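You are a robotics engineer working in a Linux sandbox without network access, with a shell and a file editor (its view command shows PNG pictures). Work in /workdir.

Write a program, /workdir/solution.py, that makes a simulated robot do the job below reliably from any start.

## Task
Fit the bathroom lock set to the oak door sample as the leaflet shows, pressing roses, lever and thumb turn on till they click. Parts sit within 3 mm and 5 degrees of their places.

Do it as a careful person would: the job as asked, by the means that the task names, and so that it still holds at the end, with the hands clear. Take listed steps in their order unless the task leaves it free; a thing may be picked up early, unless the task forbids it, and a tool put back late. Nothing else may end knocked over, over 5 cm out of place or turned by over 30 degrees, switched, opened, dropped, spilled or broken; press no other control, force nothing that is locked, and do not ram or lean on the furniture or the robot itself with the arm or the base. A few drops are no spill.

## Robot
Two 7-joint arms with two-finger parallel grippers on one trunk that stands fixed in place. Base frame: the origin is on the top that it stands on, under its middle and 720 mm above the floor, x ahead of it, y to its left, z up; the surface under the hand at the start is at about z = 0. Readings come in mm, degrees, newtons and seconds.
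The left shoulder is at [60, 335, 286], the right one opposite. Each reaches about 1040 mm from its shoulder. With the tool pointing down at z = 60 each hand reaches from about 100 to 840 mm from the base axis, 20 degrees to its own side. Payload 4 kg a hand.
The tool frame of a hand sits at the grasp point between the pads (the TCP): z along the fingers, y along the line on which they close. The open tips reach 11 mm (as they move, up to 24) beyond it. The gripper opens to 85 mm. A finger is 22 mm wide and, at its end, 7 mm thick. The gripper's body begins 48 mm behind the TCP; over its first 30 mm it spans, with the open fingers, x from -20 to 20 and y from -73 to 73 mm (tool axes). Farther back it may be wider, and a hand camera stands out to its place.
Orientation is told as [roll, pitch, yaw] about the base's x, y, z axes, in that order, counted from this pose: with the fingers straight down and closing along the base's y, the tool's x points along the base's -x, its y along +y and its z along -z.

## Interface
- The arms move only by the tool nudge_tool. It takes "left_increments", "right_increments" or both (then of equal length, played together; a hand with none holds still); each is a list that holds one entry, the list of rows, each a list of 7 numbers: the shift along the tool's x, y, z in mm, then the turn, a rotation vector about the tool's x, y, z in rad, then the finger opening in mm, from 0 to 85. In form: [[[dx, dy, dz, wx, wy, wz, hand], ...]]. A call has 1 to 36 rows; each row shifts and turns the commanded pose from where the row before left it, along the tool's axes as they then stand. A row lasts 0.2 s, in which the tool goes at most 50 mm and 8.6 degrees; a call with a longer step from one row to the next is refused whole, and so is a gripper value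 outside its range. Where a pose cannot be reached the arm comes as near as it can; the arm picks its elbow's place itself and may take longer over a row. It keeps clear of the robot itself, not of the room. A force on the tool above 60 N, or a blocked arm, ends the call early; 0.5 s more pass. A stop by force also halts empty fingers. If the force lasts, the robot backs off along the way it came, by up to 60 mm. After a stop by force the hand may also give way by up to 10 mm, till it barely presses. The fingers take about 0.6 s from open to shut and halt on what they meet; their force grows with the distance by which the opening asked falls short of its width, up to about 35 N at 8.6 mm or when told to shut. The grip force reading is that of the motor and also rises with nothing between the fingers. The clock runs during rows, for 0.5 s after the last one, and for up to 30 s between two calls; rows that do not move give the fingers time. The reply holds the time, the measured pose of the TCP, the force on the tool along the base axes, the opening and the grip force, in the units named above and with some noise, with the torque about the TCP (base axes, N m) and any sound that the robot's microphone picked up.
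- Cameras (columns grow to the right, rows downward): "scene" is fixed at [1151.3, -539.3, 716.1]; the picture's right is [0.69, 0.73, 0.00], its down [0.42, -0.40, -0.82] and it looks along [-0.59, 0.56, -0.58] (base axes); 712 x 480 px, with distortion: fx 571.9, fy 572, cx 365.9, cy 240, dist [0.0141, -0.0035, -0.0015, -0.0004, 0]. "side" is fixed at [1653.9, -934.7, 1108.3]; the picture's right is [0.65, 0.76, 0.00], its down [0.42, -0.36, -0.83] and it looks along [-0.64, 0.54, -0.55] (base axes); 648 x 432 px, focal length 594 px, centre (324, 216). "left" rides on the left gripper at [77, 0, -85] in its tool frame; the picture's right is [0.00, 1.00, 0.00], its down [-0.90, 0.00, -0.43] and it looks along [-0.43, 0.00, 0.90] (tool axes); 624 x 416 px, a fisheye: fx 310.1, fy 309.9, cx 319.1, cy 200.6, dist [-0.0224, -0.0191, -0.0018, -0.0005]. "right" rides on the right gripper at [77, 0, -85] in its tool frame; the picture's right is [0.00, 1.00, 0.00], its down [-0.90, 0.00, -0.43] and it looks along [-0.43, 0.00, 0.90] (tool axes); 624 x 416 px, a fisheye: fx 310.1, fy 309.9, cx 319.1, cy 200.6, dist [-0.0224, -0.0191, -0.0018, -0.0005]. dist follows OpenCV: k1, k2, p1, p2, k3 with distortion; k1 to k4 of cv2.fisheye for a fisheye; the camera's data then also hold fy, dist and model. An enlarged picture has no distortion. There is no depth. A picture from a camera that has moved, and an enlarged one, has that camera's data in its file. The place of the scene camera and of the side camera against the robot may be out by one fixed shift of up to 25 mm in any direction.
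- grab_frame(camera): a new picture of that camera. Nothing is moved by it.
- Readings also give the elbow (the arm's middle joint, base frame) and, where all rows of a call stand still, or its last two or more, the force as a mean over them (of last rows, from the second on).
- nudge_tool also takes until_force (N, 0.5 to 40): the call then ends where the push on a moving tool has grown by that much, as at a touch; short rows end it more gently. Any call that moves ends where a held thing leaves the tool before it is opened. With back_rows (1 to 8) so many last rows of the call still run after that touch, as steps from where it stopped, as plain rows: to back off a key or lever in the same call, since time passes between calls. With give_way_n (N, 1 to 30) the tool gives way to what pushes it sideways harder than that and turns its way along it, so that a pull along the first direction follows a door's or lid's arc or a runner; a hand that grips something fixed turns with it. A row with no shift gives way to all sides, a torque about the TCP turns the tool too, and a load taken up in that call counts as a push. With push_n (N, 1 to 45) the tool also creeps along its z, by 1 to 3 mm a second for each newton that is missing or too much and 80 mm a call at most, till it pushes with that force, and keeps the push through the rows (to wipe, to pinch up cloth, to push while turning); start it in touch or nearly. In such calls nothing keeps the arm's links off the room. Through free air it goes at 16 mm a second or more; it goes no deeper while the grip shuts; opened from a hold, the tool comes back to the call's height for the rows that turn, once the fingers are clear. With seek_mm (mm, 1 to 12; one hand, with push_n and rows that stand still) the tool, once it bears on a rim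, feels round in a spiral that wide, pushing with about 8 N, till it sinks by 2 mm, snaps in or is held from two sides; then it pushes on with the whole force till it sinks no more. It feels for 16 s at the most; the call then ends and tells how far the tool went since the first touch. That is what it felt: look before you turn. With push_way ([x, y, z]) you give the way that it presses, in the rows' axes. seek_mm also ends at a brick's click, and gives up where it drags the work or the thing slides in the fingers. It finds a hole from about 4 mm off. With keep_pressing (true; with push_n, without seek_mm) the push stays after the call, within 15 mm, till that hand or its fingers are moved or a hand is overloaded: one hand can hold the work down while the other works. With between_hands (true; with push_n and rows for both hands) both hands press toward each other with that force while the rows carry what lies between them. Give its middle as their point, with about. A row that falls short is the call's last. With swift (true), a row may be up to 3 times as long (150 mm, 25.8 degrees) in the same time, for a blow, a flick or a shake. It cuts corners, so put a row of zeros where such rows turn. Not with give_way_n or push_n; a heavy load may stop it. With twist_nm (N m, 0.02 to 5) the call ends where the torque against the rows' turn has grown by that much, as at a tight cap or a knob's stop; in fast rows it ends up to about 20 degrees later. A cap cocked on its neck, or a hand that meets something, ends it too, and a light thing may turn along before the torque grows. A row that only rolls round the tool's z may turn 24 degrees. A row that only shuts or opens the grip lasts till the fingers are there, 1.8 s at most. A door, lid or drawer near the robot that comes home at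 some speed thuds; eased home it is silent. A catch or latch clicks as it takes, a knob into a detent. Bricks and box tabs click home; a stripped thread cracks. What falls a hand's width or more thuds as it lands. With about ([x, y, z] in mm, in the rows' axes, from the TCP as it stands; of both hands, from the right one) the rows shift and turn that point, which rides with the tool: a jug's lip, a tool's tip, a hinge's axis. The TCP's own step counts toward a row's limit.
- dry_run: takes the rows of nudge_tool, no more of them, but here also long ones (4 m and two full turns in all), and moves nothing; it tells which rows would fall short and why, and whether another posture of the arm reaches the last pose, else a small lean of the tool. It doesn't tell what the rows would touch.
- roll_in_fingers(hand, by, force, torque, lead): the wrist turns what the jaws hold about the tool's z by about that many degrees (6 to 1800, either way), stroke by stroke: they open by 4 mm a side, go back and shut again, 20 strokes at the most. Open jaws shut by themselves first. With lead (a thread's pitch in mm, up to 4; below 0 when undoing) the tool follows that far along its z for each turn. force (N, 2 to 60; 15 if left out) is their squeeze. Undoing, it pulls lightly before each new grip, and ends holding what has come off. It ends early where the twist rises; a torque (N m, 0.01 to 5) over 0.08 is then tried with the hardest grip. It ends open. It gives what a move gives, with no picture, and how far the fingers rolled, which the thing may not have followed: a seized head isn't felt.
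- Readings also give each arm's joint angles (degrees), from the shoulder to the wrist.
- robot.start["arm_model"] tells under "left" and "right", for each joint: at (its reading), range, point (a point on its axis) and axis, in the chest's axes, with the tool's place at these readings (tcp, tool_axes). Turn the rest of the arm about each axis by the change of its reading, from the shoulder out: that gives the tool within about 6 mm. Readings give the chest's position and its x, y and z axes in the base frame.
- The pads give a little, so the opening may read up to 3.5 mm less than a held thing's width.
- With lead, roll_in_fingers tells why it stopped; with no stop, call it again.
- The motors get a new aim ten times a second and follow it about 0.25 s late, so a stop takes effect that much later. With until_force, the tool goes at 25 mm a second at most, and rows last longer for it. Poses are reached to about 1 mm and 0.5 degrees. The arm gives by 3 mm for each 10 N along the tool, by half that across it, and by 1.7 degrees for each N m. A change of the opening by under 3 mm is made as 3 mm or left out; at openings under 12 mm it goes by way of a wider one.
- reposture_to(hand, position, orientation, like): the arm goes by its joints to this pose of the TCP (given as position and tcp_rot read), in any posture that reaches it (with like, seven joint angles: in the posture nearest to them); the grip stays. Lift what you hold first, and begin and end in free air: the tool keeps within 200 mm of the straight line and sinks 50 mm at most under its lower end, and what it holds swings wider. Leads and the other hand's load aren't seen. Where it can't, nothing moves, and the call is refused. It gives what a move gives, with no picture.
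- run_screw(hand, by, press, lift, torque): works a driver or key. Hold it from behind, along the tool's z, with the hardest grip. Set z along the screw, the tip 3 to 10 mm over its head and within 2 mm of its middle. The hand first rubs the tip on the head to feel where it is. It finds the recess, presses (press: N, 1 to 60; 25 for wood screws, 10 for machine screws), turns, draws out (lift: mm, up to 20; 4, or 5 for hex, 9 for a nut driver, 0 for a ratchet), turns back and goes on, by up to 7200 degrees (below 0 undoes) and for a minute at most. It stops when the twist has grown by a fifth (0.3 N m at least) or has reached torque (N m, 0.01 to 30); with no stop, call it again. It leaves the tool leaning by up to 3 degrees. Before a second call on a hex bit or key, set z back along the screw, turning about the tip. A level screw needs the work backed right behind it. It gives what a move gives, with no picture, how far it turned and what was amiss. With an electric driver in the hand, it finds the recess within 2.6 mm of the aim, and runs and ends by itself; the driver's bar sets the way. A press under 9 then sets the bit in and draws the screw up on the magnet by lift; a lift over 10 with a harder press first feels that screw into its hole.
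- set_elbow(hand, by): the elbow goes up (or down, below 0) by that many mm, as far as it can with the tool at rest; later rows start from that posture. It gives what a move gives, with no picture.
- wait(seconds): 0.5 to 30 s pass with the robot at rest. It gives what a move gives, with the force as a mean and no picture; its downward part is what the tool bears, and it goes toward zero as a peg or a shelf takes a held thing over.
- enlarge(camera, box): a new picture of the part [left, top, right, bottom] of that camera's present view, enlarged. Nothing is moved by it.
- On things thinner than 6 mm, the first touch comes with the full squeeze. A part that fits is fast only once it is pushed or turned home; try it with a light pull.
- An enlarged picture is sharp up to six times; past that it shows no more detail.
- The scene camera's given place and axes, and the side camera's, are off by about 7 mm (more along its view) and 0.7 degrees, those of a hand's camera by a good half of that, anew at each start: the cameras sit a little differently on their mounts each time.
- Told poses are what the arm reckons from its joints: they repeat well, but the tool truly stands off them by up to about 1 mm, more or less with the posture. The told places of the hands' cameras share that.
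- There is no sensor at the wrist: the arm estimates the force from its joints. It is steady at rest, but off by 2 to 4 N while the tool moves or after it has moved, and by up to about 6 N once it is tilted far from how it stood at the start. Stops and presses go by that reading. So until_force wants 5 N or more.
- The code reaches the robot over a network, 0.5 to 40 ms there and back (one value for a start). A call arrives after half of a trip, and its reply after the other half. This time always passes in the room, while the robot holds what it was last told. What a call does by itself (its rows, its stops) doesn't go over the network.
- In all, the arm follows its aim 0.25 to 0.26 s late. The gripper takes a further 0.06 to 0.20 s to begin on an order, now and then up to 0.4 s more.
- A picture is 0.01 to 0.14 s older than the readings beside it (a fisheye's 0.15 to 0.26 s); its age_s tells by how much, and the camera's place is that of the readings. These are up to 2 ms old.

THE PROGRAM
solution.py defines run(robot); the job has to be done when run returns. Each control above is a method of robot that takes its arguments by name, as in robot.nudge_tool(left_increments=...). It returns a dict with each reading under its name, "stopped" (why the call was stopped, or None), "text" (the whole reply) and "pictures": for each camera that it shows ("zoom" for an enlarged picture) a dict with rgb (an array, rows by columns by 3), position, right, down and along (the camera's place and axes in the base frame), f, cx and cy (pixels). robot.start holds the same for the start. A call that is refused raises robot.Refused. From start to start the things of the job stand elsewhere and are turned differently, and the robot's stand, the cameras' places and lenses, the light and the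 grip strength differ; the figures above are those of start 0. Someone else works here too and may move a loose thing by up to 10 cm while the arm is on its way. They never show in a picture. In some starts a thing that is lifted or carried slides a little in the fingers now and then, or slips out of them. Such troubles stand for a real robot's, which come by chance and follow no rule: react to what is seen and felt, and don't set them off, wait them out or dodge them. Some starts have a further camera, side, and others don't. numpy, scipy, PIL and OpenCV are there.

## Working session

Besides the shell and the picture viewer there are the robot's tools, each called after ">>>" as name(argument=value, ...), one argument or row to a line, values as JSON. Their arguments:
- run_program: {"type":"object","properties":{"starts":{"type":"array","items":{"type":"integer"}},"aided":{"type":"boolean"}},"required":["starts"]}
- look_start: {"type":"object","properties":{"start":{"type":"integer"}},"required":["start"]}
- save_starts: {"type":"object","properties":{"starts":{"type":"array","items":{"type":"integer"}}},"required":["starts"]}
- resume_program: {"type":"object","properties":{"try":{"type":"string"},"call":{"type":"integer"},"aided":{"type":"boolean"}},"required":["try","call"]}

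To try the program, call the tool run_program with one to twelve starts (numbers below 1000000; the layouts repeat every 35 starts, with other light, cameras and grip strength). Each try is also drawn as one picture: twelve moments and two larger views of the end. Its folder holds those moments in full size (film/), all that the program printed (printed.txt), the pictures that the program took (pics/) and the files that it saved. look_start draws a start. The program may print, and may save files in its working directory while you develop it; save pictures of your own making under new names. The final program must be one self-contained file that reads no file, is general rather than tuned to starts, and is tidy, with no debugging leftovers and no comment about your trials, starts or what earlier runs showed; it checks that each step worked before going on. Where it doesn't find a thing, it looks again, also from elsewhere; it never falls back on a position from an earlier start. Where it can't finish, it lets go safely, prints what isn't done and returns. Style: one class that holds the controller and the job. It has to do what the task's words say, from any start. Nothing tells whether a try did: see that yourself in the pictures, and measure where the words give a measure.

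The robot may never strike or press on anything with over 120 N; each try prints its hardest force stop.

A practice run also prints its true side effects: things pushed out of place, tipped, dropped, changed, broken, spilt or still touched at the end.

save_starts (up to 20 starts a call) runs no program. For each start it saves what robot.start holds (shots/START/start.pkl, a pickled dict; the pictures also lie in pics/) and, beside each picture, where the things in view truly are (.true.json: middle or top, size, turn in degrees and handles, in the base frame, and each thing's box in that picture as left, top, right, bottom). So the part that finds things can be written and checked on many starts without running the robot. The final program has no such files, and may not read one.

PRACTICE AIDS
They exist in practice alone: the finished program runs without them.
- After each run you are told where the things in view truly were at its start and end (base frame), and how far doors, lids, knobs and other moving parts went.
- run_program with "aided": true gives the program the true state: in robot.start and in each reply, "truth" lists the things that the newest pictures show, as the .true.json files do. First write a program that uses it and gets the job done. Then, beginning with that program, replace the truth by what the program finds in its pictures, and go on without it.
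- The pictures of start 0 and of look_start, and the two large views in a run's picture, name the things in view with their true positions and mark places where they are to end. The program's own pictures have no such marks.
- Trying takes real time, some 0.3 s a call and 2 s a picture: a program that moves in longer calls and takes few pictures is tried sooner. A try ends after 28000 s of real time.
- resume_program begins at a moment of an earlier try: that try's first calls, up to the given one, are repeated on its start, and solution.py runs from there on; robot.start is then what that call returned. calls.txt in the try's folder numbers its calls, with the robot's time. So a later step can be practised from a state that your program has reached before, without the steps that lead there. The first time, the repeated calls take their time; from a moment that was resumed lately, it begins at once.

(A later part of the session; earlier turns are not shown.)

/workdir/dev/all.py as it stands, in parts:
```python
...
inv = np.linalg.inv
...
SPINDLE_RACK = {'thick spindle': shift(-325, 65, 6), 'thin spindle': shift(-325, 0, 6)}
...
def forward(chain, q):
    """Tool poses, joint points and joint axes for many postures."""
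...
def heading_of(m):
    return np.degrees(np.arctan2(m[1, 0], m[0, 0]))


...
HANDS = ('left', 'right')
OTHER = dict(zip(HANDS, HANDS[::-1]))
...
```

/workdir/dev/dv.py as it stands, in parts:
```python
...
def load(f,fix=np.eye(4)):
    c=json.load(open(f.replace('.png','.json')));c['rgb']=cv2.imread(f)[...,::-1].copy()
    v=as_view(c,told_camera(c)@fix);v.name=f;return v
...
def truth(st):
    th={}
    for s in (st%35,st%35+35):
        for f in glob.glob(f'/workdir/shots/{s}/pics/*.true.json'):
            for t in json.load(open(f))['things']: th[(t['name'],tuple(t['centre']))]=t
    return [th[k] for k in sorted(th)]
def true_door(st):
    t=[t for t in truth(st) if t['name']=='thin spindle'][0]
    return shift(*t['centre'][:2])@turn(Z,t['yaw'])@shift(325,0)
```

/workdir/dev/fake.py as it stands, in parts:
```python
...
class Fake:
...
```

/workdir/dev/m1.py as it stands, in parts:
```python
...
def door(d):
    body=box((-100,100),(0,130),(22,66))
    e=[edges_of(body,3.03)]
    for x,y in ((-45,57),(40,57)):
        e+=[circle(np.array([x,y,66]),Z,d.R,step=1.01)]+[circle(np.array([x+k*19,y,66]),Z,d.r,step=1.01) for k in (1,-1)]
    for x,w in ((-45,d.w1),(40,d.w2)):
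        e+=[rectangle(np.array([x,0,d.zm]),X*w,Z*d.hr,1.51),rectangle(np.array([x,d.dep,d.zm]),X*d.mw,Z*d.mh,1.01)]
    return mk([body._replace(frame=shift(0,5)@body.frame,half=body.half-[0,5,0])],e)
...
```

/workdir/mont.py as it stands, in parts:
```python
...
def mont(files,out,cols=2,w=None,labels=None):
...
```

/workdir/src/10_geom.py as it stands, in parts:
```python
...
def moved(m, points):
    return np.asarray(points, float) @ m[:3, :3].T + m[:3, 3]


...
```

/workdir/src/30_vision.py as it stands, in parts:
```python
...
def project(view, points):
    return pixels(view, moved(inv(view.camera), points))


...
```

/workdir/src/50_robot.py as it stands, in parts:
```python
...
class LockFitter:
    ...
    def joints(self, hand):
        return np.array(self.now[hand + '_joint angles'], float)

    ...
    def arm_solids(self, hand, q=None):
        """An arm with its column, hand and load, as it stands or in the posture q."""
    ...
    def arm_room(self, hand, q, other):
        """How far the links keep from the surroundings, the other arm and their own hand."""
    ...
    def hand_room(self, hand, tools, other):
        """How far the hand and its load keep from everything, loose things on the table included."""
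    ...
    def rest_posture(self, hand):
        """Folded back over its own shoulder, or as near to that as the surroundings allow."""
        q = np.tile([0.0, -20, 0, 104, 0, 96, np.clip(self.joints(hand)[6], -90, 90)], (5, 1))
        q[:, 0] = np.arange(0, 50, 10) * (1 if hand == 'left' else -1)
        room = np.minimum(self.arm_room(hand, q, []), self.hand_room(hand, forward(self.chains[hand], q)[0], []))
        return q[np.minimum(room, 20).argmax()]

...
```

```bash
cd /workdir && cat src/30_vision.py src/35_find.py src/60_look.py
```

```text
# ---------------------------------------------------------------- pictures

def as_view(picture, camera):
    """A picture with the pose of its camera (x right, y down, z along)."""
    lens = picture['dist'] if picture.get('model') == 'fisheye' else None
    return SimpleNamespace(rgb=picture['rgb'], camera=camera, f=float(picture['f']), lens=lens, blurs={},
                           centre=np.array([picture['cx'], picture['cy']], float), screens=[], slack=0.4)


def told_camera(picture):
    return frame(picture['position'], picture['along'], picture['down'])


def pixels(view, points):
    """Pixels of points that are given in the camera's axes."""
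    if view.lens is None:
        return view.centre + view.f * points[..., :2] / np.maximum(points[..., 2:], 1e-3)
    angle = np.minimum(np.arccos(unit(points)[..., 2:]), 1.4)
    return view.centre + view.f * unit(points[..., :2]) * angle * np.polyval([*view.lens[::-1], 1], angle ** 2)


def project(view, points):
    return pixels(view, moved(inv(view.camera), points))


def rays(view, uv):
    return np.concatenate([(uv - view.centre) / view.f, np.ones_like(uv[..., :1])], -1)


def within(view, uv, margin=2):
    return ((uv > margin) & (uv < np.array(view.rgb.shape[1::-1]) - 1 - margin)).all(-1)


def sample(image, uv):
    flat = uv.reshape(-1, uv.shape[-2], 2).astype(np.float32)
    values = cv2.remap(image, flat, None, cv2.INTER_LINEAR, borderMode=cv2.BORDER_REPLICATE)
    return values.reshape(uv.shape[:-1] + image.shape[2:])


def blurred(view, level):
    """Brightness and two colour differences, smoothed for steps of 2 ** level pixels."""
    if level not in view.blurs:
        mix = np.array([[0.33, 0.34, 0.33], [1.2, -1.2, 0.0], [0.0, 0.9, -0.9]], np.float32)
        view.blurs[level] = cv2.GaussianBlur(view.rgb.astype(np.float32) @ mix.T, (0, 0), 0.7 * 2 ** level)
    return view.blurs[level]


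def find_edges(model, view, to_camera, reach, screens=()):
    """Looks across each visible edge, reach mm to either side, for the step in the picture."""
    screens = placed(inv(to_camera) @ inv(view.camera), [*view.screens, *screens])
    p, t, index = visible_edges(model, inv(to_camera)[:3, 3], screens)
    c = moved(to_camera, p)
    uv = pixels(view, c)
    keep = within(view, uv, 5) & (c[:, 2] > 20)
    if keep.sum() < 4:
        return None
    p, t, c, uv = p[keep], t[keep], c[keep], uv[keep]
    along = unit(pixels(view, c + 0.1 * t @ to_camera[:3, :3].T) - uv)
    across = along[:, ::-1] * [1, -1]
    span = max(reach * view.f / np.median(c[:, 2]), 2.5)
    level = int(np.clip(np.round(np.log2(span / 9)), 0, 3))
    step = 0.5 * 2 ** level
    count = int(span / step) + 3
    offsets = step * np.arange(-count, count + 1)
    grid = uv[:, None] + offsets[:, None] * across[:, None]
    image = blurred(view, level)
    middle, before, after = (sample(image, grid + k * 4 * step * along[:, None]) for k in (0, -1, 1))
    profile = (middle + before + after) / 3
    slope = norm(profile[:, 4:] - profile[:, :-4], axis=2)
    oblique = norm(after - before, axis=2)[:, 2:-2]
    slope = np.maximum(slope - 0.3 * oblique, 0) / (0.5 + profile[:, 2:-2, 0] / 240)
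    a, b, d = slope[:, :-2], slope[:, 1:-1], slope[:, 2:]
    peak = (b >= a) & (b > d) & (b > 3)
    at = offsets[3:-3] + step * (a - d) / (2 * np.minimum(a - 2 * b + d, -1e-6)) * peak
    strength = np.where(peak, b / (b + 14), 0)
    planes = unit(np.cross(rays(view, uv), rays(view, uv + along)))
    slide = -(planes[:, :2] * across).sum(1) * c[:, 2] / view.f
    return SimpleNamespace(points=p, planes=planes, offsets=at * slide[:, None], strength=strength,
                           index=index[keep], pixel=np.median(c[:, 2]) / view.f, uv=uv)


def fit(model, views, place, spread, reaches=(3, 1.5, 0.8), screens=()):
    """Finds the numbers x, expected within the spread, for which the model's edges best match
    the views. place(x, view) gives the model's pose in the view's camera. Each view may also
    be off by its slack. Returns x and how well the edges matched (0 to 1)."""
    count = len(spread)
    prior = np.r_[spread, [v.slack for v in views for _ in 'xy']] ** -2.0
    x = np.zeros(len(prior))

    def posed(x, k):
        return shift(*x[count + 2 * k:count + 2 * k + 2]) @ place(x[:count], views[k])

    match = 0.0
    for reach in reaches:
        last = [(k, e) for k, v in enumerate(views) if (e := find_edges(model, v, posed(x, k), reach, screens))]
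        for width in reach * np.array([0.8, 0.55, 0.4, 0.3, 0.22]):
            normal, gradient, hits = np.diag(prior), prior * x, []
            for k, e in last:
                m = posed(x, k)
                rows = (e.planes[:, :, None] * np.c_[e.points, np.ones(len(e.points))][:, None]).reshape(-1, 12)
                misses = (rows @ m[:3].ravel())[:, None] + e.offsets
                soft = max(width, 0.9 * e.pixel)
                votes = e.strength / (1 + (misses / soft) ** 2) ** 2
                best = votes.argmax(1)[:, None]
                miss, vote = (np.take_along_axis(a, best, 1)[:, 0] for a in (misses, votes))
                columns = np.r_[:count, count + 2 * k, count + 2 * k + 1]
                steps = 1e-3 * np.eye(len(x))[columns]
                jacobian = rows @ np.array([(posed(x + s, k) - m)[:3].ravel() / 1e-3 for s in steps]).T
                weighted = jacobian.T * vote / (1.5 * soft) ** 2
                normal[np.ix_(columns, columns)] += weighted @ jacobian
                gradient[columns] += weighted @ miss
                hits.append(vote)
            x -= np.linalg.solve(normal, gradient)
            match = float(np.concatenate(hits).mean()) if hits else 0.0
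    return x[:count], match


def fit_pose(model, views, guess, spread=(5, 5, 5, 8, 8, 8), reaches=(3, 1.5, 0.8), screens=()):
    """The model's pose near the guess; the spread is along its own axes, about its middle."""
    middle = pose(model.middle)
    before, after = guess @ middle, inv(middle)
    x, match = fit(model, views, lambda x, v: inv(v.camera) @ before @ twist(x) @ after, spread, reaches, screens)
    return before @ twist(x) @ after, match


# ---------------------------------------------------------------- finding the fixed things

def ramp(value, low, high):
    return np.clip((value - low) / (high - low), 0, 1)


def ground(xs, ys, z, step):
    x, y = np.meshgrid(np.arange(*xs, step), np.arange(*ys, step))
    return np.dstack([x, y, np.full(x.shape, float(z))])


def log_colours(view):
    """Log brightness, redness and yellowness of each pixel."""
    r, g, b = np.moveaxis(np.log(cv2.GaussianBlur(view.rgb.astype(np.float32), (0, 0), 1.0) + 8), 2, 0)
    return np.dstack([(r + g + b) / 3, r - g, g - b])


def tones(view):
    """The log colours counted from the table's, which is the commonest reddish one."""
    image = log_colours(view)
    uv = project(view, ground((100, 800), (-350, 350), 0, 8).reshape(-1, 3))
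    uv = uv[within(view, uv)]
    values = sample(image, uv[None])[0] if len(uv) > 50 else image[::5, ::5].reshape(-1, 3)
    values = values[values[:, 0] >= min(np.log(50), np.median(values[:, 0]))]
    hue = values[:, 1] - values[:, 2]
    return image - np.median(values[hue >= np.percentile(hue, 65)], 0)


def likeness(tone, middle, spread):
    return np.exp(-0.5 * (((tone - np.float32(middle)) / np.float32(spread)) ** 2).sum(-1))


def find_station(views, near=None):
    """A rough pose of the door, from its wooden top, its two boards and the table round them."""
    step, corner = 8, np.array([-400, -900])
    local = ground((-416, 417), (-416, 417), 0, step)
    surfaces = ((DOOR_TOP, (0.55, -0.07, 0.10), (0.25, 0.05, 0.06)), (10, (0.5, -0.11, 0.19), (0.28, 0.05, 0.07)),
                (0, (0.0, 0.0, 0.0), (0.3, 0.05, 0.05)))
    layers = np.zeros((3, 225, 225), np.float32)
    for view in views:
        tone = tones(view)
        for layer, (height, middle, spread) in zip(layers, surfaces):
            uv = project(view, ground((corner[0], 1400), (corner[1], 900), height, step))
            layer += sample(likeness(tone, middle, spread), uv) * within(view, uv)
    places = ground((corner[0], 1400), (corner[1], 900), 0, step)
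    if near is None:
        headings, allowed = range(0, 360, 3), norm(places - (350, 0, 0), axis=2) < 550
    else:
        headings, allowed = heading_of(near) + np.arange(-10, 11, 2), norm(places - near[:3, 3], axis=2) < 75
    best = (-np.inf, None)
    for heading in headings:
        turned = moved(turn(Z, -heading), local)
        to_door, to_boards = distance(DOOR.solids, turned + 40 * Z), distance(BOARDS, turned + 3 * Z)
        masks = to_door < 0, to_boards < 0, (0 < to_boards) & (to_boards < 40) & (to_door > 30)
        score = sum(cv2.filter2D(layer, -1, np.float32(mask / mask.sum()), borderType=cv2.BORDER_CONSTANT)
                    for layer, mask in zip(layers, masks)) * allowed
        if score.max() > best[0]:
            best = score.max(), pose(places.reshape(-1, 3)[score.argmax()]) @ turn(Z, heading)
    return best[1]


def heading_of(m):
    return np.degrees(np.arctan2(m[1, 0], m[0, 0]))


def find_leaflet(views, door):
    """The pose of the leaflet's stand, from its white face, and how well its edges match."""
    rim = LEAFLET.edges[::6, :3]
    outward = unit(rim - rim.mean(0))
    poses = np.array([door @ shift(x, y) @ turn(Z, a)
                      for x in range(200, 450, 10) for y in range(170, 320, 10) for a in range(-12, 13, 3)])
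    score = np.zeros(len(poses))
    for view in views:
        tone = tones(view)
        white = ramp(tone[..., 0], 0.3, 0.6) * ramp(-tone[..., 1], 0.12, 0.2) * ramp(-tone[..., 2], -0.08, 0.0)
        inner, outer = (project(view, carried(poses, rim + k * outward)) for k in (-9, 14))
        score += ((sample(white, inner) - sample(white, outer)) * within(view, inner) * within(view, outer)).sum(1)
    guess = poses[score.argmax()]
    return fit_pose(LEAFLET, views, guess, (15, 15, 1, 0.3, 0.3, 4), (12, 6, 3))

    # ------------------------------------------------------------ looking

    def camera_pose(self, camera):
        told = self.tool(camera) @ self.mounts[camera] if camera in HANDS else self.cameras[camera].camera
        return told @ self.fixes[camera]

    def photo(self, camera, point, radius):
        """An enlarged picture of a ball round the point, or None if that is out of view."""
        whole = self.cameras[camera]
        local = moved(inv(self.camera_pose(camera)), point)
        middle, size = pixels(whole, local), np.array(whole.rgb.shape[1::-1])
        if local[2] < 20 or not within(whole, middle, -40):
            return None
        half = max(whole.f * np.arctan(radius / norm(local)), 45)
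        low, high = np.clip(middle - half, 0, size - 60), np.clip(middle + half, 60, size)
        if camera in HANDS:
            self.call('wait', seconds=0.5)
        picture = self.call('enlarge', camera=camera, box=[int(v) for v in (*low, *high)])['pictures']['zoom']
        view = as_view(picture, told_camera(picture) @ self.fixes[camera])
        view.name, view.slack = camera, 0.4 if camera in HANDS else 2.5
        view.screens = [s for h in HANDS for s in
                        (placed(self.tool(h), fingers(round(self.gap(h)))) if h == camera else self.arm_solids(h))]
        return view

    def viewpoint(self, hand, point, distances, leans, earlier=(), roll=0, without=()):
        """Cost, posture and tool pose for a clear look at the point, from another side than the earlier ones."""
        sights = [moved(turn(Z, a + 7 * lean) @ turn(Y, lean), -Z) for lean in leans for a in range(0, 360, 45 if lean else 360)]
        eyes = np.array([point - d * s for s in sights for d in distances])
        ring = point + 22 * np.array([X, -X, Y, -Y, 0.3 * Z])
        blockers = self.furniture() + self.things(*without) + self.arm_solids(OTHER[hand])
        ring = ring[distance(blockers, ring) > 1]
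        blind = np.array([hidden(blockers, ring, eye).sum() for eye in eyes], float)
        for view in earlier:
            blind += 6 * ramp(unit(point - eyes) @ unit(point - view.camera[:3, 3]), np.cos(0.7), np.cos(0.35))
        to_tool = inv(self.mounts[hand] @ self.fixes[hand] @ turn(X, 11))
        tools = np.array([frame(eye, point - eye, X + 0.1 * Y) @ turn(Z, a) @ to_tool for eye in eyes for a in range(0, 360, 45)])
        cost = np.repeat(blind, 8)
        for view in earlier:
            seen = tools @ self.mounts[hand]
            cost += roll * np.clip(seen[:, :3, 0] @ view.camera[:3, 0], 0.3, 1)
        room = self.hand_room(hand, tools, self.arm_solids(OTHER[hand]))
        usable = np.flatnonzero(room > self.margin)
        if not len(usable):
            return np.inf, None, None
        q, effort = self.postures(hand, tools[usable])
        best = (effort + cost[usable]).argmin()
        return effort[best] + cost[usable[best]], q[best], tools[usable[best]]

    def look(self, hand, point, radius, distances, leans, **wishes):
        cost, q, tool = self.viewpoint(hand, point, distances, leans, **wishes)
        if not np.isfinite(cost):
            raise Setback(f'the {hand} hand finds no place to look from')
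        self.travel(hand, q, tool)
        return self.photo(hand, point, radius)

    def find_door(self):
        """Finds the door sample roughly from afar, and confirms it with a hand's camera."""
        views = list(self.cameras.values())
        for hand in ('right', 'left', 'right'):
            self.door = find_station(views)
            self.parts = {name: self.door @ m for name, m in SPINDLE_RACK.items()}
            self.rest(OTHER[hand])
            view = self.look(hand, moved(self.door, (0, 40, 40)), 380, (400, 450), (0, 20, 35))
            door, match = fit_pose(STATION, [view], find_station([view], self.door), (9, 9, 4, 0.5, 0.5, 2), (12, 6, 3, 2))
            if match > 0.3:
                self.door = door
                return view
            self.rest(hand)
            pictures = {name: self.call('grab_frame', camera=name)['pictures'][name] for name in self.cameras}
            views = [view] + [as_view(p, told_camera(p)) for p in pictures.values()]
        raise Setback('the door sample is nowhere to be seen')

    def calibrate(self, hand, views):
        """Finds how the hand's camera really sits, from looks at the door with the wrist turned."""
        self.rest(OTHER[hand])
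        own = []
        for leans in ((0, 15), (40,), (30, 45), (20, 40)):
            own.append(self.look(hand, moved(self.door, (0, 50, 55)), 135, (250, 290), leans, earlier=own, roll=4))
        views += own
        door = shift(*self.door[:2, 3]) @ turn(Z, heading_of(self.door))

        def place(x, view):
            return inv(view.camera @ twist(x[6:12] if view.name == 'left' else x[12:])) @ door @ twist(x[:6])

        x, match = fit(STATION, views, place, [6, 6, 0.7, 0.1, 0.1, 1.5] + 2 * [4, 4, 4, 0.5, 0.5, 0.5], (10, 6, 3, 1.5, 1, 0.7))
        if match < 0.25:
            raise Setback(f'the {hand} camera does not agree with itself')
        self.door = door @ twist(x[:6])
        for name, fix in zip(HANDS, (twist(x[6:12]), twist(x[12:]))):
            self.fixes[name] = self.fixes[name] @ fix
            for view in views:
                view.camera = view.camera @ fix if view.name == name else view.camera
        return match
```

```bash
cd /workdir && cat dev/dv.py dev/fake.py dev/t.py dev/collect.py; cat mont.py
```

```text
import json,glob,sys,time,pickle,os
sys.path.insert(0,'/workdir')
exec(compile(''.join(open(_f).read() for _f in sorted(glob.glob('/workdir/src/*.py'))),'/workdir/dev/all.py','exec'));open('/workdir/dev/all.py','w').write(''.join(open(_f).read() for _f in sorted(glob.glob('/workdir/src/*.py'))))
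from mont import mont
np.set_printoptions(suppress=True,precision=2,linewidth=200)
def load(f,fix=np.eye(4)):
    c=json.load(open(f.replace('.png','.json')));c['rgb']=cv2.imread(f)[...,::-1].copy()
    v=as_view(c,told_camera(c)@fix);v.name=f;return v
def draw(v,items,scale=1,crop=False):
    im=cv2.resize(v.rgb[...,::-1].copy(),None,fx=scale,fy=scale,interpolation=cv2.INTER_CUBIC)
    for model,M,*col in items:
        tc=inv(v.camera)@M
        p,t,_=visible_edges(model,inv(tc)[:3,3],placed(inv(M),v.screens))
        for u in pixels(v,moved(tc,p)):
            if np.abs(u).max()<3000: cv2.circle(im,tuple((((u+.5)*scale-.5)*16).astype(int)),14,col[0] if col else (0,255,0),-1,cv2.LINE_AA,4)
    return im
def mk(solids,edges,**k):
    return SimpleNamespace(solids=solids,edges=np.concatenate(edges),middle=np.zeros(3),**k)
def dimfit(make,d0,views,place,spread,reaches=(3,1.5,1,.8,.6),dsig=1.5):
    "make(dims)->model; alternates edge search with a joint solve for dims and x"
    names=list(d0);d=np.array([d0[n] for n in names],float);x=np.zeros(len(spread));nx=len(x);nd=len(d)
    sl=np.zeros(2*len(views))
    for reach in reaches:
      for rep in range(2):
        model=make(SimpleNamespace(**dict(zip(names,d))))
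        P=lambda x,sl,k: shift(*sl[2*k:2*k+2])@place(x,views[k])
        prior=np.r_[spread,[dsig]*nd,[v.slack for v in views for _ in 'xy']]**-2.0
        N=np.diag(prior);g=prior*np.r_[x,d-np.array(list(d0.values())),sl];sc=[]
        alts=[]
        for j in range(nd):
            dd=d.copy();dd[j]+=1e-4;alts.append(make(SimpleNamespace(**dict(zip(names,dd)))).edges)
        for k,v in enumerate(views):
            m=P(x,sl,k);e=find_edges(model,v,m,reach)
            if e is None: continue
            rows=(e.planes[:,:,None]*np.c_[e.points,np.ones(len(e.points))][:,None]).reshape(-1,12)
            misses=(rows@m[:3].ravel())[:,None]+e.offsets;soft=max(reach*(.5,.3)[rep],.9*e.pixel)
            votes=e.strength/(1+(misses/soft)**2)**2;b=votes.argmax(1);i=np.arange(len(b));miss,vote=misses[i,b],votes[i,b]
            J=np.zeros((len(b),len(prior)))
            for j in range(nx): J[:,j]=rows@(P(x+1e-3*np.eye(nx)[j],sl,k)-m)[:3].ravel()/1e-3
            E=model.edges[e.index];side=(e.points-E[:,:3])/np.maximum(E[:,12:],1e-9)
            for j in range(nd):
                if len(alts[j])!=len(model.edges): continue
                D=(alts[j][e.index]-E)/1e-4;J[:,nx+j]=(e.planes*((D[:,:3]+side*D[:,12:])@m[:3,:3].T)).sum(1)
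            J[:,nx+nd+2*k:nx+nd+2*k+2]=e.planes[:,:2]
            W=J.T*vote/(1.5*soft)**2;N+=W@J;g+=W@miss;sc.append(vote.mean())
        s=np.linalg.solve(N,g);x-=s[:nx];d-=s[nx:nx+nd];sl-=s[nx+nd:]
    sd=np.sqrt(np.diag(inv(N)))
    print('x',x,'match',np.round(sc,2),'slack',sl)
    print('  '.join('%s=%.2f(%.2f)'%(n,a,b) for n,a,b in zip(names,d,sd[nx:])))
    return x,make(SimpleNamespace(**dict(zip(names,d)))),[P(x,sl,k) for k in range(len(views))]
def truth(st):
    th={}
    for s in (st%35,st%35+35):
        for f in glob.glob(f'/workdir/shots/{s}/pics/*.true.json'):
            for t in json.load(open(f))['things']: th[(t['name'],tuple(t['centre']))]=t
    return [th[k] for k in sorted(th)]
def true_door(st):
    t=[t for t in truth(st) if t['name']=='thin spindle'][0]
    return shift(*t['centre'][:2])@turn(Z,t['yaw'])@shift(325,0)
# kinematic stand-in for the robot: checks planning code without pictures
class Fake:
    class Refused(Exception): pass
    def __init__(s,st):
        s.start=pickle.load(open(f'/workdir/shots/{st%35}/start.pkl','rb'));s.r={k:v for k,v in s.start.items() if k!='pictures'}
        s.ch={h:arm_chain(s.start['arm_model'][h],s.start['chest position']) for h in HANDS};s.n=0;s.worst=1e9
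    def put(s,h,q,M):
        s.r=dict(s.r);s.r[h+'_joint angles']=list(q);s.r[h+'_position']=M[:3,3].tolist();s.r[h+'_tcp_rot']=euler_angles(M@DOWN);s.r['stopped']=None;return s.r
    def reposture_to(s,hand,position,orientation,like):
        M=pose(position,Rotation.from_euler('xyz',orientation,degrees=True).as_matrix())@DOWN
        dt=np.abs(np.array(like)-s.r[hand+'_joint angles']).max()/20+.8;s.n+=1
        r=s.put(hand,like,M);r['t']+=dt;return r
    def wait(s,seconds): s.r=dict(s.r,t=s.r['t']+seconds+.5);return s.r
    def nudge_tool(s,**k):
        h=[h for h in HANDS if h+'_increments' in k][0];rows=k[h+'_increments'][0];assert len(rows)<=36
        M=pose(s.r[h+'_position'],Rotation.from_euler('xyz',s.r[h+'_tcp_rot'],degrees=True).as_matrix())@DOWN;q=np.array([s.r[h+'_joint angles']])
        for r in rows:
            assert norm(r[:3])<=50 and norm(r[3:6])<=.15
            M=M@twist(np.r_[r[:3],np.degrees(r[3:6])]);q,ok=inverse(s.ch[h],M[None],q,4,False)
            if not ok[0]: print('   !! row out of reach',q)
        r=s.put(h,q[0],M);r[h+'_finger_gap']=rows[-1][6];r['t']+=.2*len(rows)+.5;return r
exec(open('/workdir/dev/dv.py').read());exec(open('dev/fake.py').read())
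M=twist(np.array([0,0,0,30,70,-20.]));print(euler_angles(M),Rotation.from_matrix(M[:3,:3]).as_euler('xyz',degrees=True))
for st in (0,3,5,22,17):
    f=Fake(st);s=LockFitter(f);s.door=true_door(st);s.parts={n:s.door@m for n,m in SPINDLE_RACK.items()}
    s.photo=lambda h,p,r:SimpleNamespace(camera=s.camera_pose(h))
    t0=time.time()
    s.rest('left');s.look('right',moved(s.door,(0,40,40)),380,(400,450),(0,20,35));s.margin=30
    for h in ('right','left'):
        s.rest(OTHER[h]);own=[]
        for leans in ((0,15),(40,),(30,45),(20,40)):
            own.append(s.look(h,moved(s.door,(0,50,55)),135,(250,290),leans,earlier=own,roll=4))
            if st==0: print(h,s.joints(h).round(),np.round(s.now[h+'_tcp_rot']),s.now['t'])
        s.margin=20
    print(st,'t',s.now['t'],'n',f.n,'cpu',time.time()-t0)
    s.leaflet=s.door@shift(340,245)
    spots=[moved(s.door,p) for p in ((-280,-90,10),(-260,160,10),(20,190,10),(20,-130,10),(310,-110,10),(330,70,10))]
    near=lambda p:'left' if p[1]>60+0.25*(p[0]-200) else 'right'
    for h in HANDS:
        s.rest(OTHER[h])
        for p in spots:
            if near(p)==h: s.look(h,p,230,(380,430),(0,15,30,42))
        for t in truth(st):
            p=np.array(t['centre'])
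            if near(p)!=h or any(w in t['name'] for w in('leaflet','ladder','thin')): continue
            own=[]
            for leans in ((0,15,30,45),(30,45)): own.append(s.look(h,p,90,(230,280),leans,earlier=own))
    print(st,'t',s.now['t'],'n',f.n,'cpu',time.time()-t0)

import pickle,time
def slim(v):
    return dict(rgb=cv2.imencode('.png',v.rgb)[1],**{k:x for k,x in vars(v).items() if k not in('rgb','blurs','screens')},screens=[tuple(s) for s in v.screens])
def run(robot):
    np.set_printoptions(suppress=True,precision=2,linewidth=200)
    truth=robot.start['truth']
    print([t['name'] for t in truth])
    s=LockFitter(robot);D={}
    def note(*a): print('t=%.0f cpu=%.0f'%(s.now['t'],time.process_time()),*a)
    try:
        views=[s.find_door()];note('door',s.door[:3,3],heading_of(s.door));s.margin=30
        note('cal',s.calibrate('right',views),s.door[:3,3],untwist(s.fixes['right']))
        s.margin=20;s.parts={n:s.door@m for n,m in SPINDLE_RACK.items()}
        s.rest('right')
        note('cal',s.calibrate('left',views),s.door[:3,3],heading_of(s.door),untwist(s.fixes['left']),untwist(s.fixes['right']))
        s.rest('left')
        D.update(door=s.door,fixes=s.fixes,cal=[slim(v) for v in views],truth=truth)
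        sv=s.photo('scene',moved(s.door,(80,60,40)),560)
        x,m=fit(STATION,[sv],lambda x,v:inv(v.camera@twist(x))@s.door,[18,18,18,.7,.7,.7],(40,25,12,6,3,2));note('scene',x,m)
        D['scene0']=slim(sv)
        s.fixes['scene']=twist(x);sv.camera=sv.camera@twist(x)
        s.leaflet,m=find_leaflet([sv],s.door);note('leaflet',(inv(s.door)@s.leaflet)[:3,3],m);D['leaflet']=s.leaflet;D['scene']=slim(sv)
        things={}
        for t in list(truth)+list(s.now.get('truth',[]))+list(robot.grab_frame(camera='scene')['truth'])+list(robot.grab_frame(camera='side')['truth'] if 'side' in s.cameras else []): things[t['name'],tuple(t['centre'])]=t
        D['truth']=list(things.values());D['survey']=[];D['close']=[]
        spots=[moved(s.door,p) for p in ((-280,-90,10),(-260,160,10),(20,190,10),(20,-130,10),(310,-110,10),(330,70,10))]
        near=lambda p:'left' if p[1]>60+0.25*(p[0]-200) else 'right'
        for h in HANDS:
            s.rest(OTHER[h])
            for p in spots:
                if near(p)==h: D['survey'].append(slim(s.look(h,p,230,(380,430),(0,15,30,42))));note('survey',h,p)
            for t in D['truth']:
                p=np.array(t['centre'])
                if near(p)!=h or any(w in t['name'] for w in('leaflet','ladder','thin')): continue
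                own=[];p=p+s.random.normal(0,[10,10,0])
                for leans in ((0,15,30,45),(30,45)): own.append(s.look(h,p,90,(230,280),leans,earlier=own))
                z=s.photo('scene',p,90)
                D['close'].append((t,p,[slim(v) for v in own+[z] if v]));note('close',h,t['name'])
    finally:
        pickle.dump(D,open('data.pkl','wb'))
import sys,cv2,numpy as np
def mont(files,out,cols=2,w=None,labels=None):
    ims=[cv2.imread(f) if isinstance(f,str) else f for f in files]
    if w: ims=[cv2.resize(i,(w,int(i.shape[0]*w/i.shape[1])),interpolation=cv2.INTER_AREA if w<i.shape[1] else cv2.INTER_CUBIC) for i in ims]
    H=max(i.shape[0] for i in ims);W=max(i.shape[1] for i in ims)
    rows=(len(ims)+cols-1)//cols
    M=np.zeros((rows*H,cols*W,3),np.uint8)
    for k,i in enumerate(ims):
        M[k//cols*H:k//cols*H+i.shape[0],k%cols*W:k%cols*W+i.shape[1]]=i
        if labels: cv2.putText(M,str(labels[k]),(k%cols*W+4,k//cols*H+16),0,0.55,(0,255,255),2)
    cv2.imwrite(out,M)
if __name__=='__main__':
    mont(sys.argv[4:],sys.argv[1],int(sys.argv[2]),int(sys.argv[3]) or None)
```

View /workdir/start0/pics/000_scene.png

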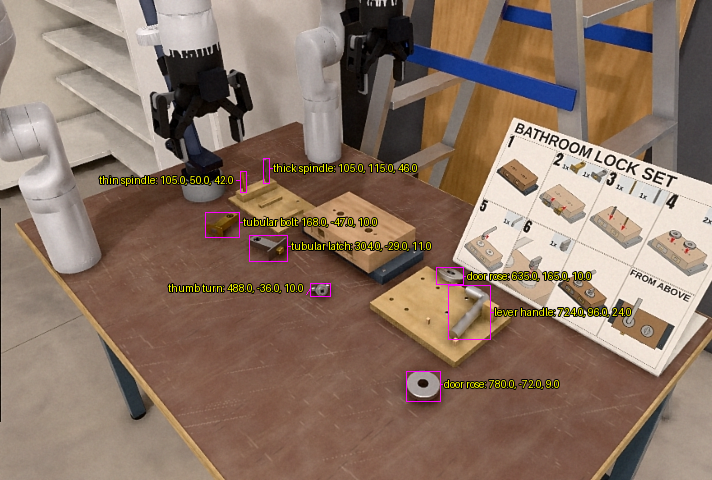

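```bash
cd /workdir && cat > dev/t2.py <<'E'
exec(open('/workdir/dev/dv.py').read());exec(open('dev/fake.py').read())
for st in (0,3,5,22,17):
    f=Fake(st);s=LockFitter(f);s.door=true_door(st);s.parts={n:s.door@m for n,m in SPINDLE_RACK.items()}
    for h in HANDS:
        q=s.rest_posture(h);way=np.linspace(s.joints(h),q,9);other=s.arm_solids(OTHER[h])
        print(st,h,s.joints(h),q)
        print(' arm',s.arm_room(h,way,other));print(' hand',s.hand_room(h,forward(s.chains[h],way)[0],other))
        print(' tcp',forward(s.chains[h],way)[0][-1,:3,3])
E
python3 dev/t2.py
```

```text
0 left [ -2.8  12.  -29.3  89.5   5.9  80.  152.9] [  0. -20.   0. 104.   0.  96.  90.]
 arm [31.7  33.63 35.2  36.39 36.7  36.77 36.77 36.72 36.6 ]
 hand [67.5  68.85 68.85 68.85 68.85 68.85 59.31 45.48 34.82]
 tcp [228.77 328.62 404.61]
0 right [-11.6  17.6 -47.3  86.1  12.9  81.8 143.8] [  0. -20.   0. 104.   0.  96.  90.]
 arm [80.   80.   80.   80.   80.   80.   80.   80.   56.09]
 hand [68.85 68.85 68.85 68.85 68.85 68.85 68.85 68.85 68.85]
 tcp [ 228.78 -328.59  404.61]
3 left [  32.9   24.8   65.3   90.7  -22.8   79.2 -145.2] [ 10. -20.   0. 104.   0.  96. -90.]
 arm [-37.73 -37.8  -32.99 -23.96 -11.22   4.9   19.99  18.98  26.65]
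 hand [-68.25 -45.14 -34.84 -27.8  -18.04  -5.55   5.8   12.69  22.35]
 tcp [226.05 299.54 404.3 ]
3 right [  8.1  22.1 -32.2  80.5  11.7  80.6 139.6] [  0. -20.   0. 104.   0.  96.  90.]
 arm [80.   80.   80.   80.   80.   80.   80.   80.   56.19]
 hand [68.85 68.85 68.85 68.85 68.85 68.85 68.85 68.85 68.85]
 tcp [ 228.91 -328.52  404.31]
5 left [  10.4   13.    40.3   99.3   -8.9   70.9 -147.7] [  0. -20.   0. 104.   0.  96. -90.]
 arm [80.   80.   80.   80.   80.   80.   80.   80.   56.01]
 hand [68.85 68.85 68.85 68.85 68.85 68.85 68.85 68.85 68.85]
 tcp [228.67 328.86 404.53]
5 right [ 37.4  16.1  -6.8  82.2   1.9  81.8 135.9] [  0. -20.   0. 104.   0.  96.  90.]
 arm [80.   80.   80.   80.   80.   80.   80.   80.   55.93]
 hand [49.63 66.62 68.85 68.85 68.85 68.85 68.85 68.85 68.85]
 tcp [ 228.61 -328.56  404.55]
22 left [ -4.8  18.2 -39.4  89.4  11.8  76.6 144.2] [  0. -20.   0. 104.   0.  96.  90.]
 arm [52.3  47.32 44.44 43.96 46.02 50.61 57.59 66.76 55.99]
 hand [40.17 38.51 32.17 30.43 33.32 37.35 45.83 58.38 65.78]
 tcp [228.64 328.69 404.72]
22 right [-28.4  29.8 -66.5  80.1  27.2  87.3 143.6] [  0. -20.   0. 104.   0.  96.  90.]
 arm [80.   80.   80.   80.   80.   80.   80.   80.   56.05]
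 hand [65.26 68.85 68.85 68.85 68.85 68.85 68.85 68.85 68.85]
 tcp [ 228.72 -328.81  404.7 ]
17 left [ 25.8   0.6  -3.8  95.6   0.   83.8 150.3] [  0. -20.   0. 104.   0.  96.  90.]
 arm [49.37 49.85 50.69 51.99 51.33 50.38 48.06 45.02 41.08]
 hand [68.85 68.85 68.85 68.85 68.85 68.85 61.73 46.46 34.95]
 tcp [228.57 328.48 404.65]
17 right [ 12.2  24.7 -30.1  81.2  12.4  77.4 137.3] [  0. -20.   0. 104.   0.  96.  90.]
 arm [80.   80.   80.   80.   80.   80.   80.   80.   55.97]
 hand [68.85 68.85 68.85 68.85 68.85 68.85 68.85 68.85 68.85]
 tcp [ 228.52 -328.72  404.71]
```

```bash
cd /workdir && cat > dev/t2.py <<'E'
exec(open('/workdir/dev/dv.py').read());exec(open('dev/fake.py').read())
for st in (0,3,5,22,17,1,2,4):
    D=true_door(st)
    for t in truth(st):
        if 'ladder' in t['name']: print(st,D[:2,3],heading_of(D),t,moved(inv(D),t['centre']))
print(json.load(open('shots/0/pics/'+sorted(f for f in os.listdir('shots/0/pics') if 'side.true' in f)[0])))
E
python3 dev/t2.py; ls shots/3/pics; python3 mont.py v/a.png 2 640 shots/3/pics/*side.png shots/3/pics/*scene.png shots/3/pics/*left.png shots/5/pics/*scene.png
```

```text
0 [430.  50.] 0.0 {'name': 'step ladder', 'centre': [430.0, 650.0, 175.0], 'size': [440.0, 1090.0, 1790.0], 'yaw': 90.0, 'tilt': 0, 'foot_top_z': [-720.0, 1070.0], 'box': [378, -124, 580, 514]} [  0. 600. 175.]
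3 [430.  50.] 0.0 {'name': 'step ladder', 'centre': [430.0, 650.0, 175.0], 'size': [440.0, 1090.0, 1790.0], 'yaw': 90.0, 'tilt': 0, 'foot_top_z': [-720.0, 1070.0], 'box': [341, -127, 614, 467]} [  0. 600. 175.]
22 [303.81 -91.81] -45.0 {'name': 'step ladder', 'centre': [728.0, 332.0, 175.0], 'size': [440.0, 1090.0, 1790.0], 'yaw': 45.0, 'tilt': 0, 'foot_top_z': [-720.0, 1070.0], 'box': [198, 52, 640, 488]} [  0.27 599.63 175.  ]
2 [480.  50.] 0.0 {'name': 'step ladder', 'centre': [480.0, 650.0, 175.0], 'size': [440.0, 1090.0, 1790.0], 'yaw': 90.0, 'tilt': 0, 'foot_top_z': [-720.0, 1070.0], 'box': [370, -125, 571, 524]} [  0. 600. 175.]
4 [480.  50.] 0.0 {'name': 'step ladder', 'centre': [480.0, 650.0, 175.0], 'size': [440.0, 1090.0, 1790.0], 'yaw': 90.0, 'tilt': 0, 'foot_top_z': [-720.0, 1070.0], 'box': [362, -126, 596, 497]} [  0. 600. 175.]
{'time_s': 0.0, 'things': [{'name': 'tubular latch', 'centre': [304.0, -29.0, 11.0], 'size': [57.0, 84.0, 25.0], 'yaw': 103.0, 'tilt': 4, 'foot_top_z': [-5.0, 26.0], 'box': [252, 212, 277, 229]}, {'name': 'thick spindle', 'centre': [105.0, 115.0, 46.0], 'size': [8.0, 8.0, 80.0], 'yaw': 0.0, 'tilt': 0, 'foot_top_z': [6.0, 86.0], 'box': [261, 162, 265, 178]}, {'name': 'tubular bolt', 'centre': [168.0, -47.0, 10.0], 'size': [44.0, 75.0, 25.0], 'yaw': 21.0, 'tilt': 4, 'foot_top_z': [-5.0, 25.0], 'box': [224, 197, 245, 213]}, {'name': 'thin spindle', 'centre': [105.0, 50.0, 42.0], 'size': [6.0, 6.0, 72.0], 'yaw': 0.0, 'tilt': 0, 'foot_top_z': [6.0, 78.0], 'box': [246, 170, 250, 184]}, {'name': 'door rose', 'centre': [780.0, -72.0, 9.0], 'size': [52.0, 52.0, 18.0], 'yaw': 76.0, 'tilt': 0, 'foot_top_z': [0.0, 18.0], 'box': [345, 290, 364, 305]}, {'name': 'door rose', 'centre': [635.0, 165.0, 10.0], 'size': [52.0, 52.0, 18.0], 'yaw': -174.0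, 'tilt': 23, 'foot_top_z': [-9.0, 29.0], 'box': [370, 235, 387, 245]}, {'name': 'lever handle', 'centre': [724.0, 96.0, 24.0], 'size': [21.0, 126.0, 50.0], 'yaw': 8.0, 'tilt': 93, 'foot_top_z': [12.0, 36.0], 'box': [372, 245, 400, 274]}, {'name': 'thumb turn', 'centre': [488.0, -36.0, 10.0], 'size': [23.0, 36.0, 33.0], 'yaw': 153.0, 'tilt': 112, 'foot_top_z': [-6.0, 27.0], 'box': [291, 241, 303, 250]}]}
000_left.json
000_left.png
000_left.true.json
000_right.json
000_right.png
000_right.true.json
000_scene.json
000_scene.png
000_scene.true.json
000_side.json
000_side.png
000_side.true.json
```

View /workdir/v/a.png

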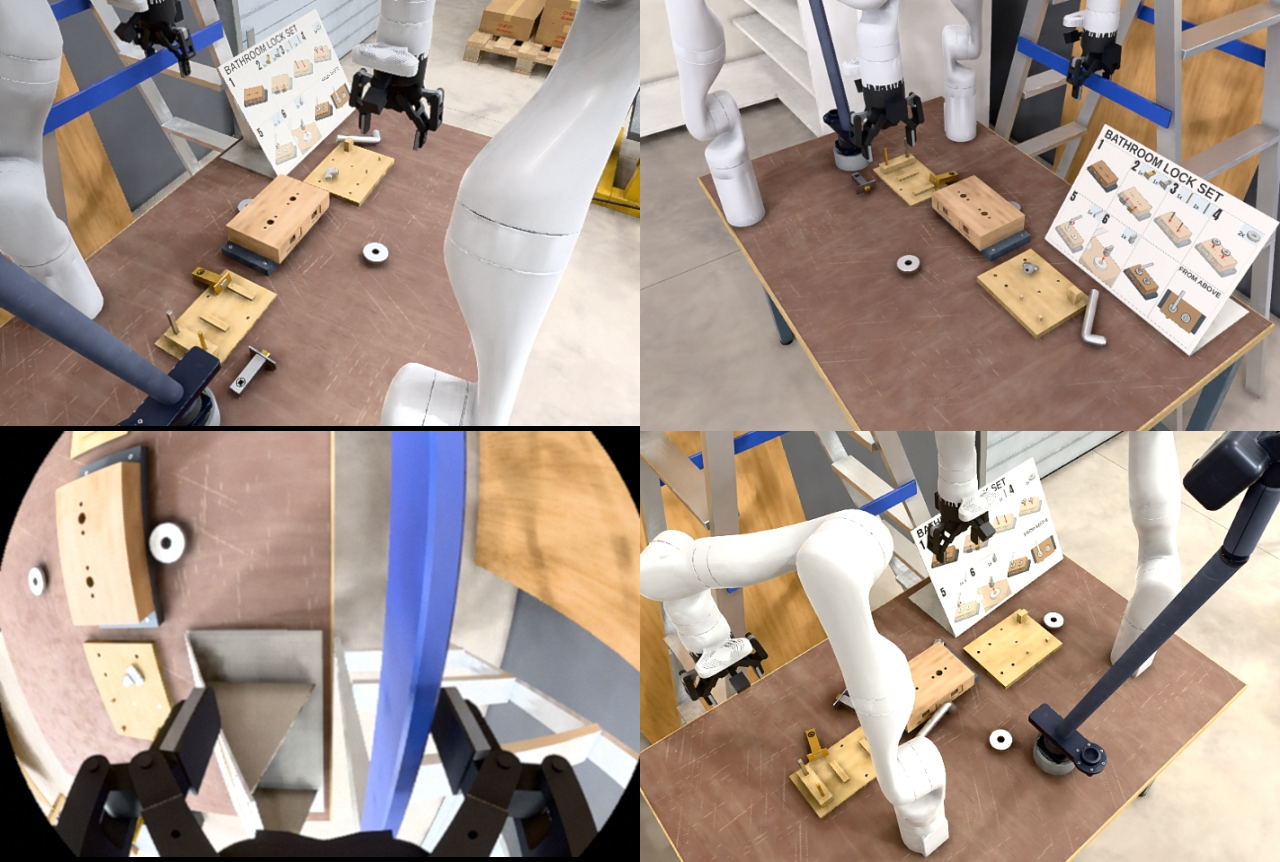

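```bash
cd /workdir && cat > dev/t2.py <<'E'
exec(open('/workdir/dev/dv.py').read())
ims=[]
for st,cam in ((0,'scene'),(0,'side'),(3,'scene'),(22,'side')):
    f=f'shots/{st}/pics/000_{cam}.png'
    if not os.path.exists(f): f=f'shots/{st}/pics/000_scene.png'
    v=load(f);D=true_door(st);im=v.rgb[...,::-1].copy()
    for x in range(-500,501,100):
        p=project(v,moved(D,[(x,380,z) for z in range(-200,1100,20)])).astype(np.int32);cv2.polylines(im,[p],False,(0,255,0) if x else (0,0,255),1)
    for z in range(-200,1100,100):
        p=project(v,moved(D,[(x,380,z) for x in range(-500,501,20)])).astype(np.int32);cv2.polylines(im,[p],False,(0,255,255) if z else (0,0,255),1)
    ims.append(im)
mont(ims,'v/a.png',2,700)
E
python3 dev/t2.py
```

```text
(no output)
```

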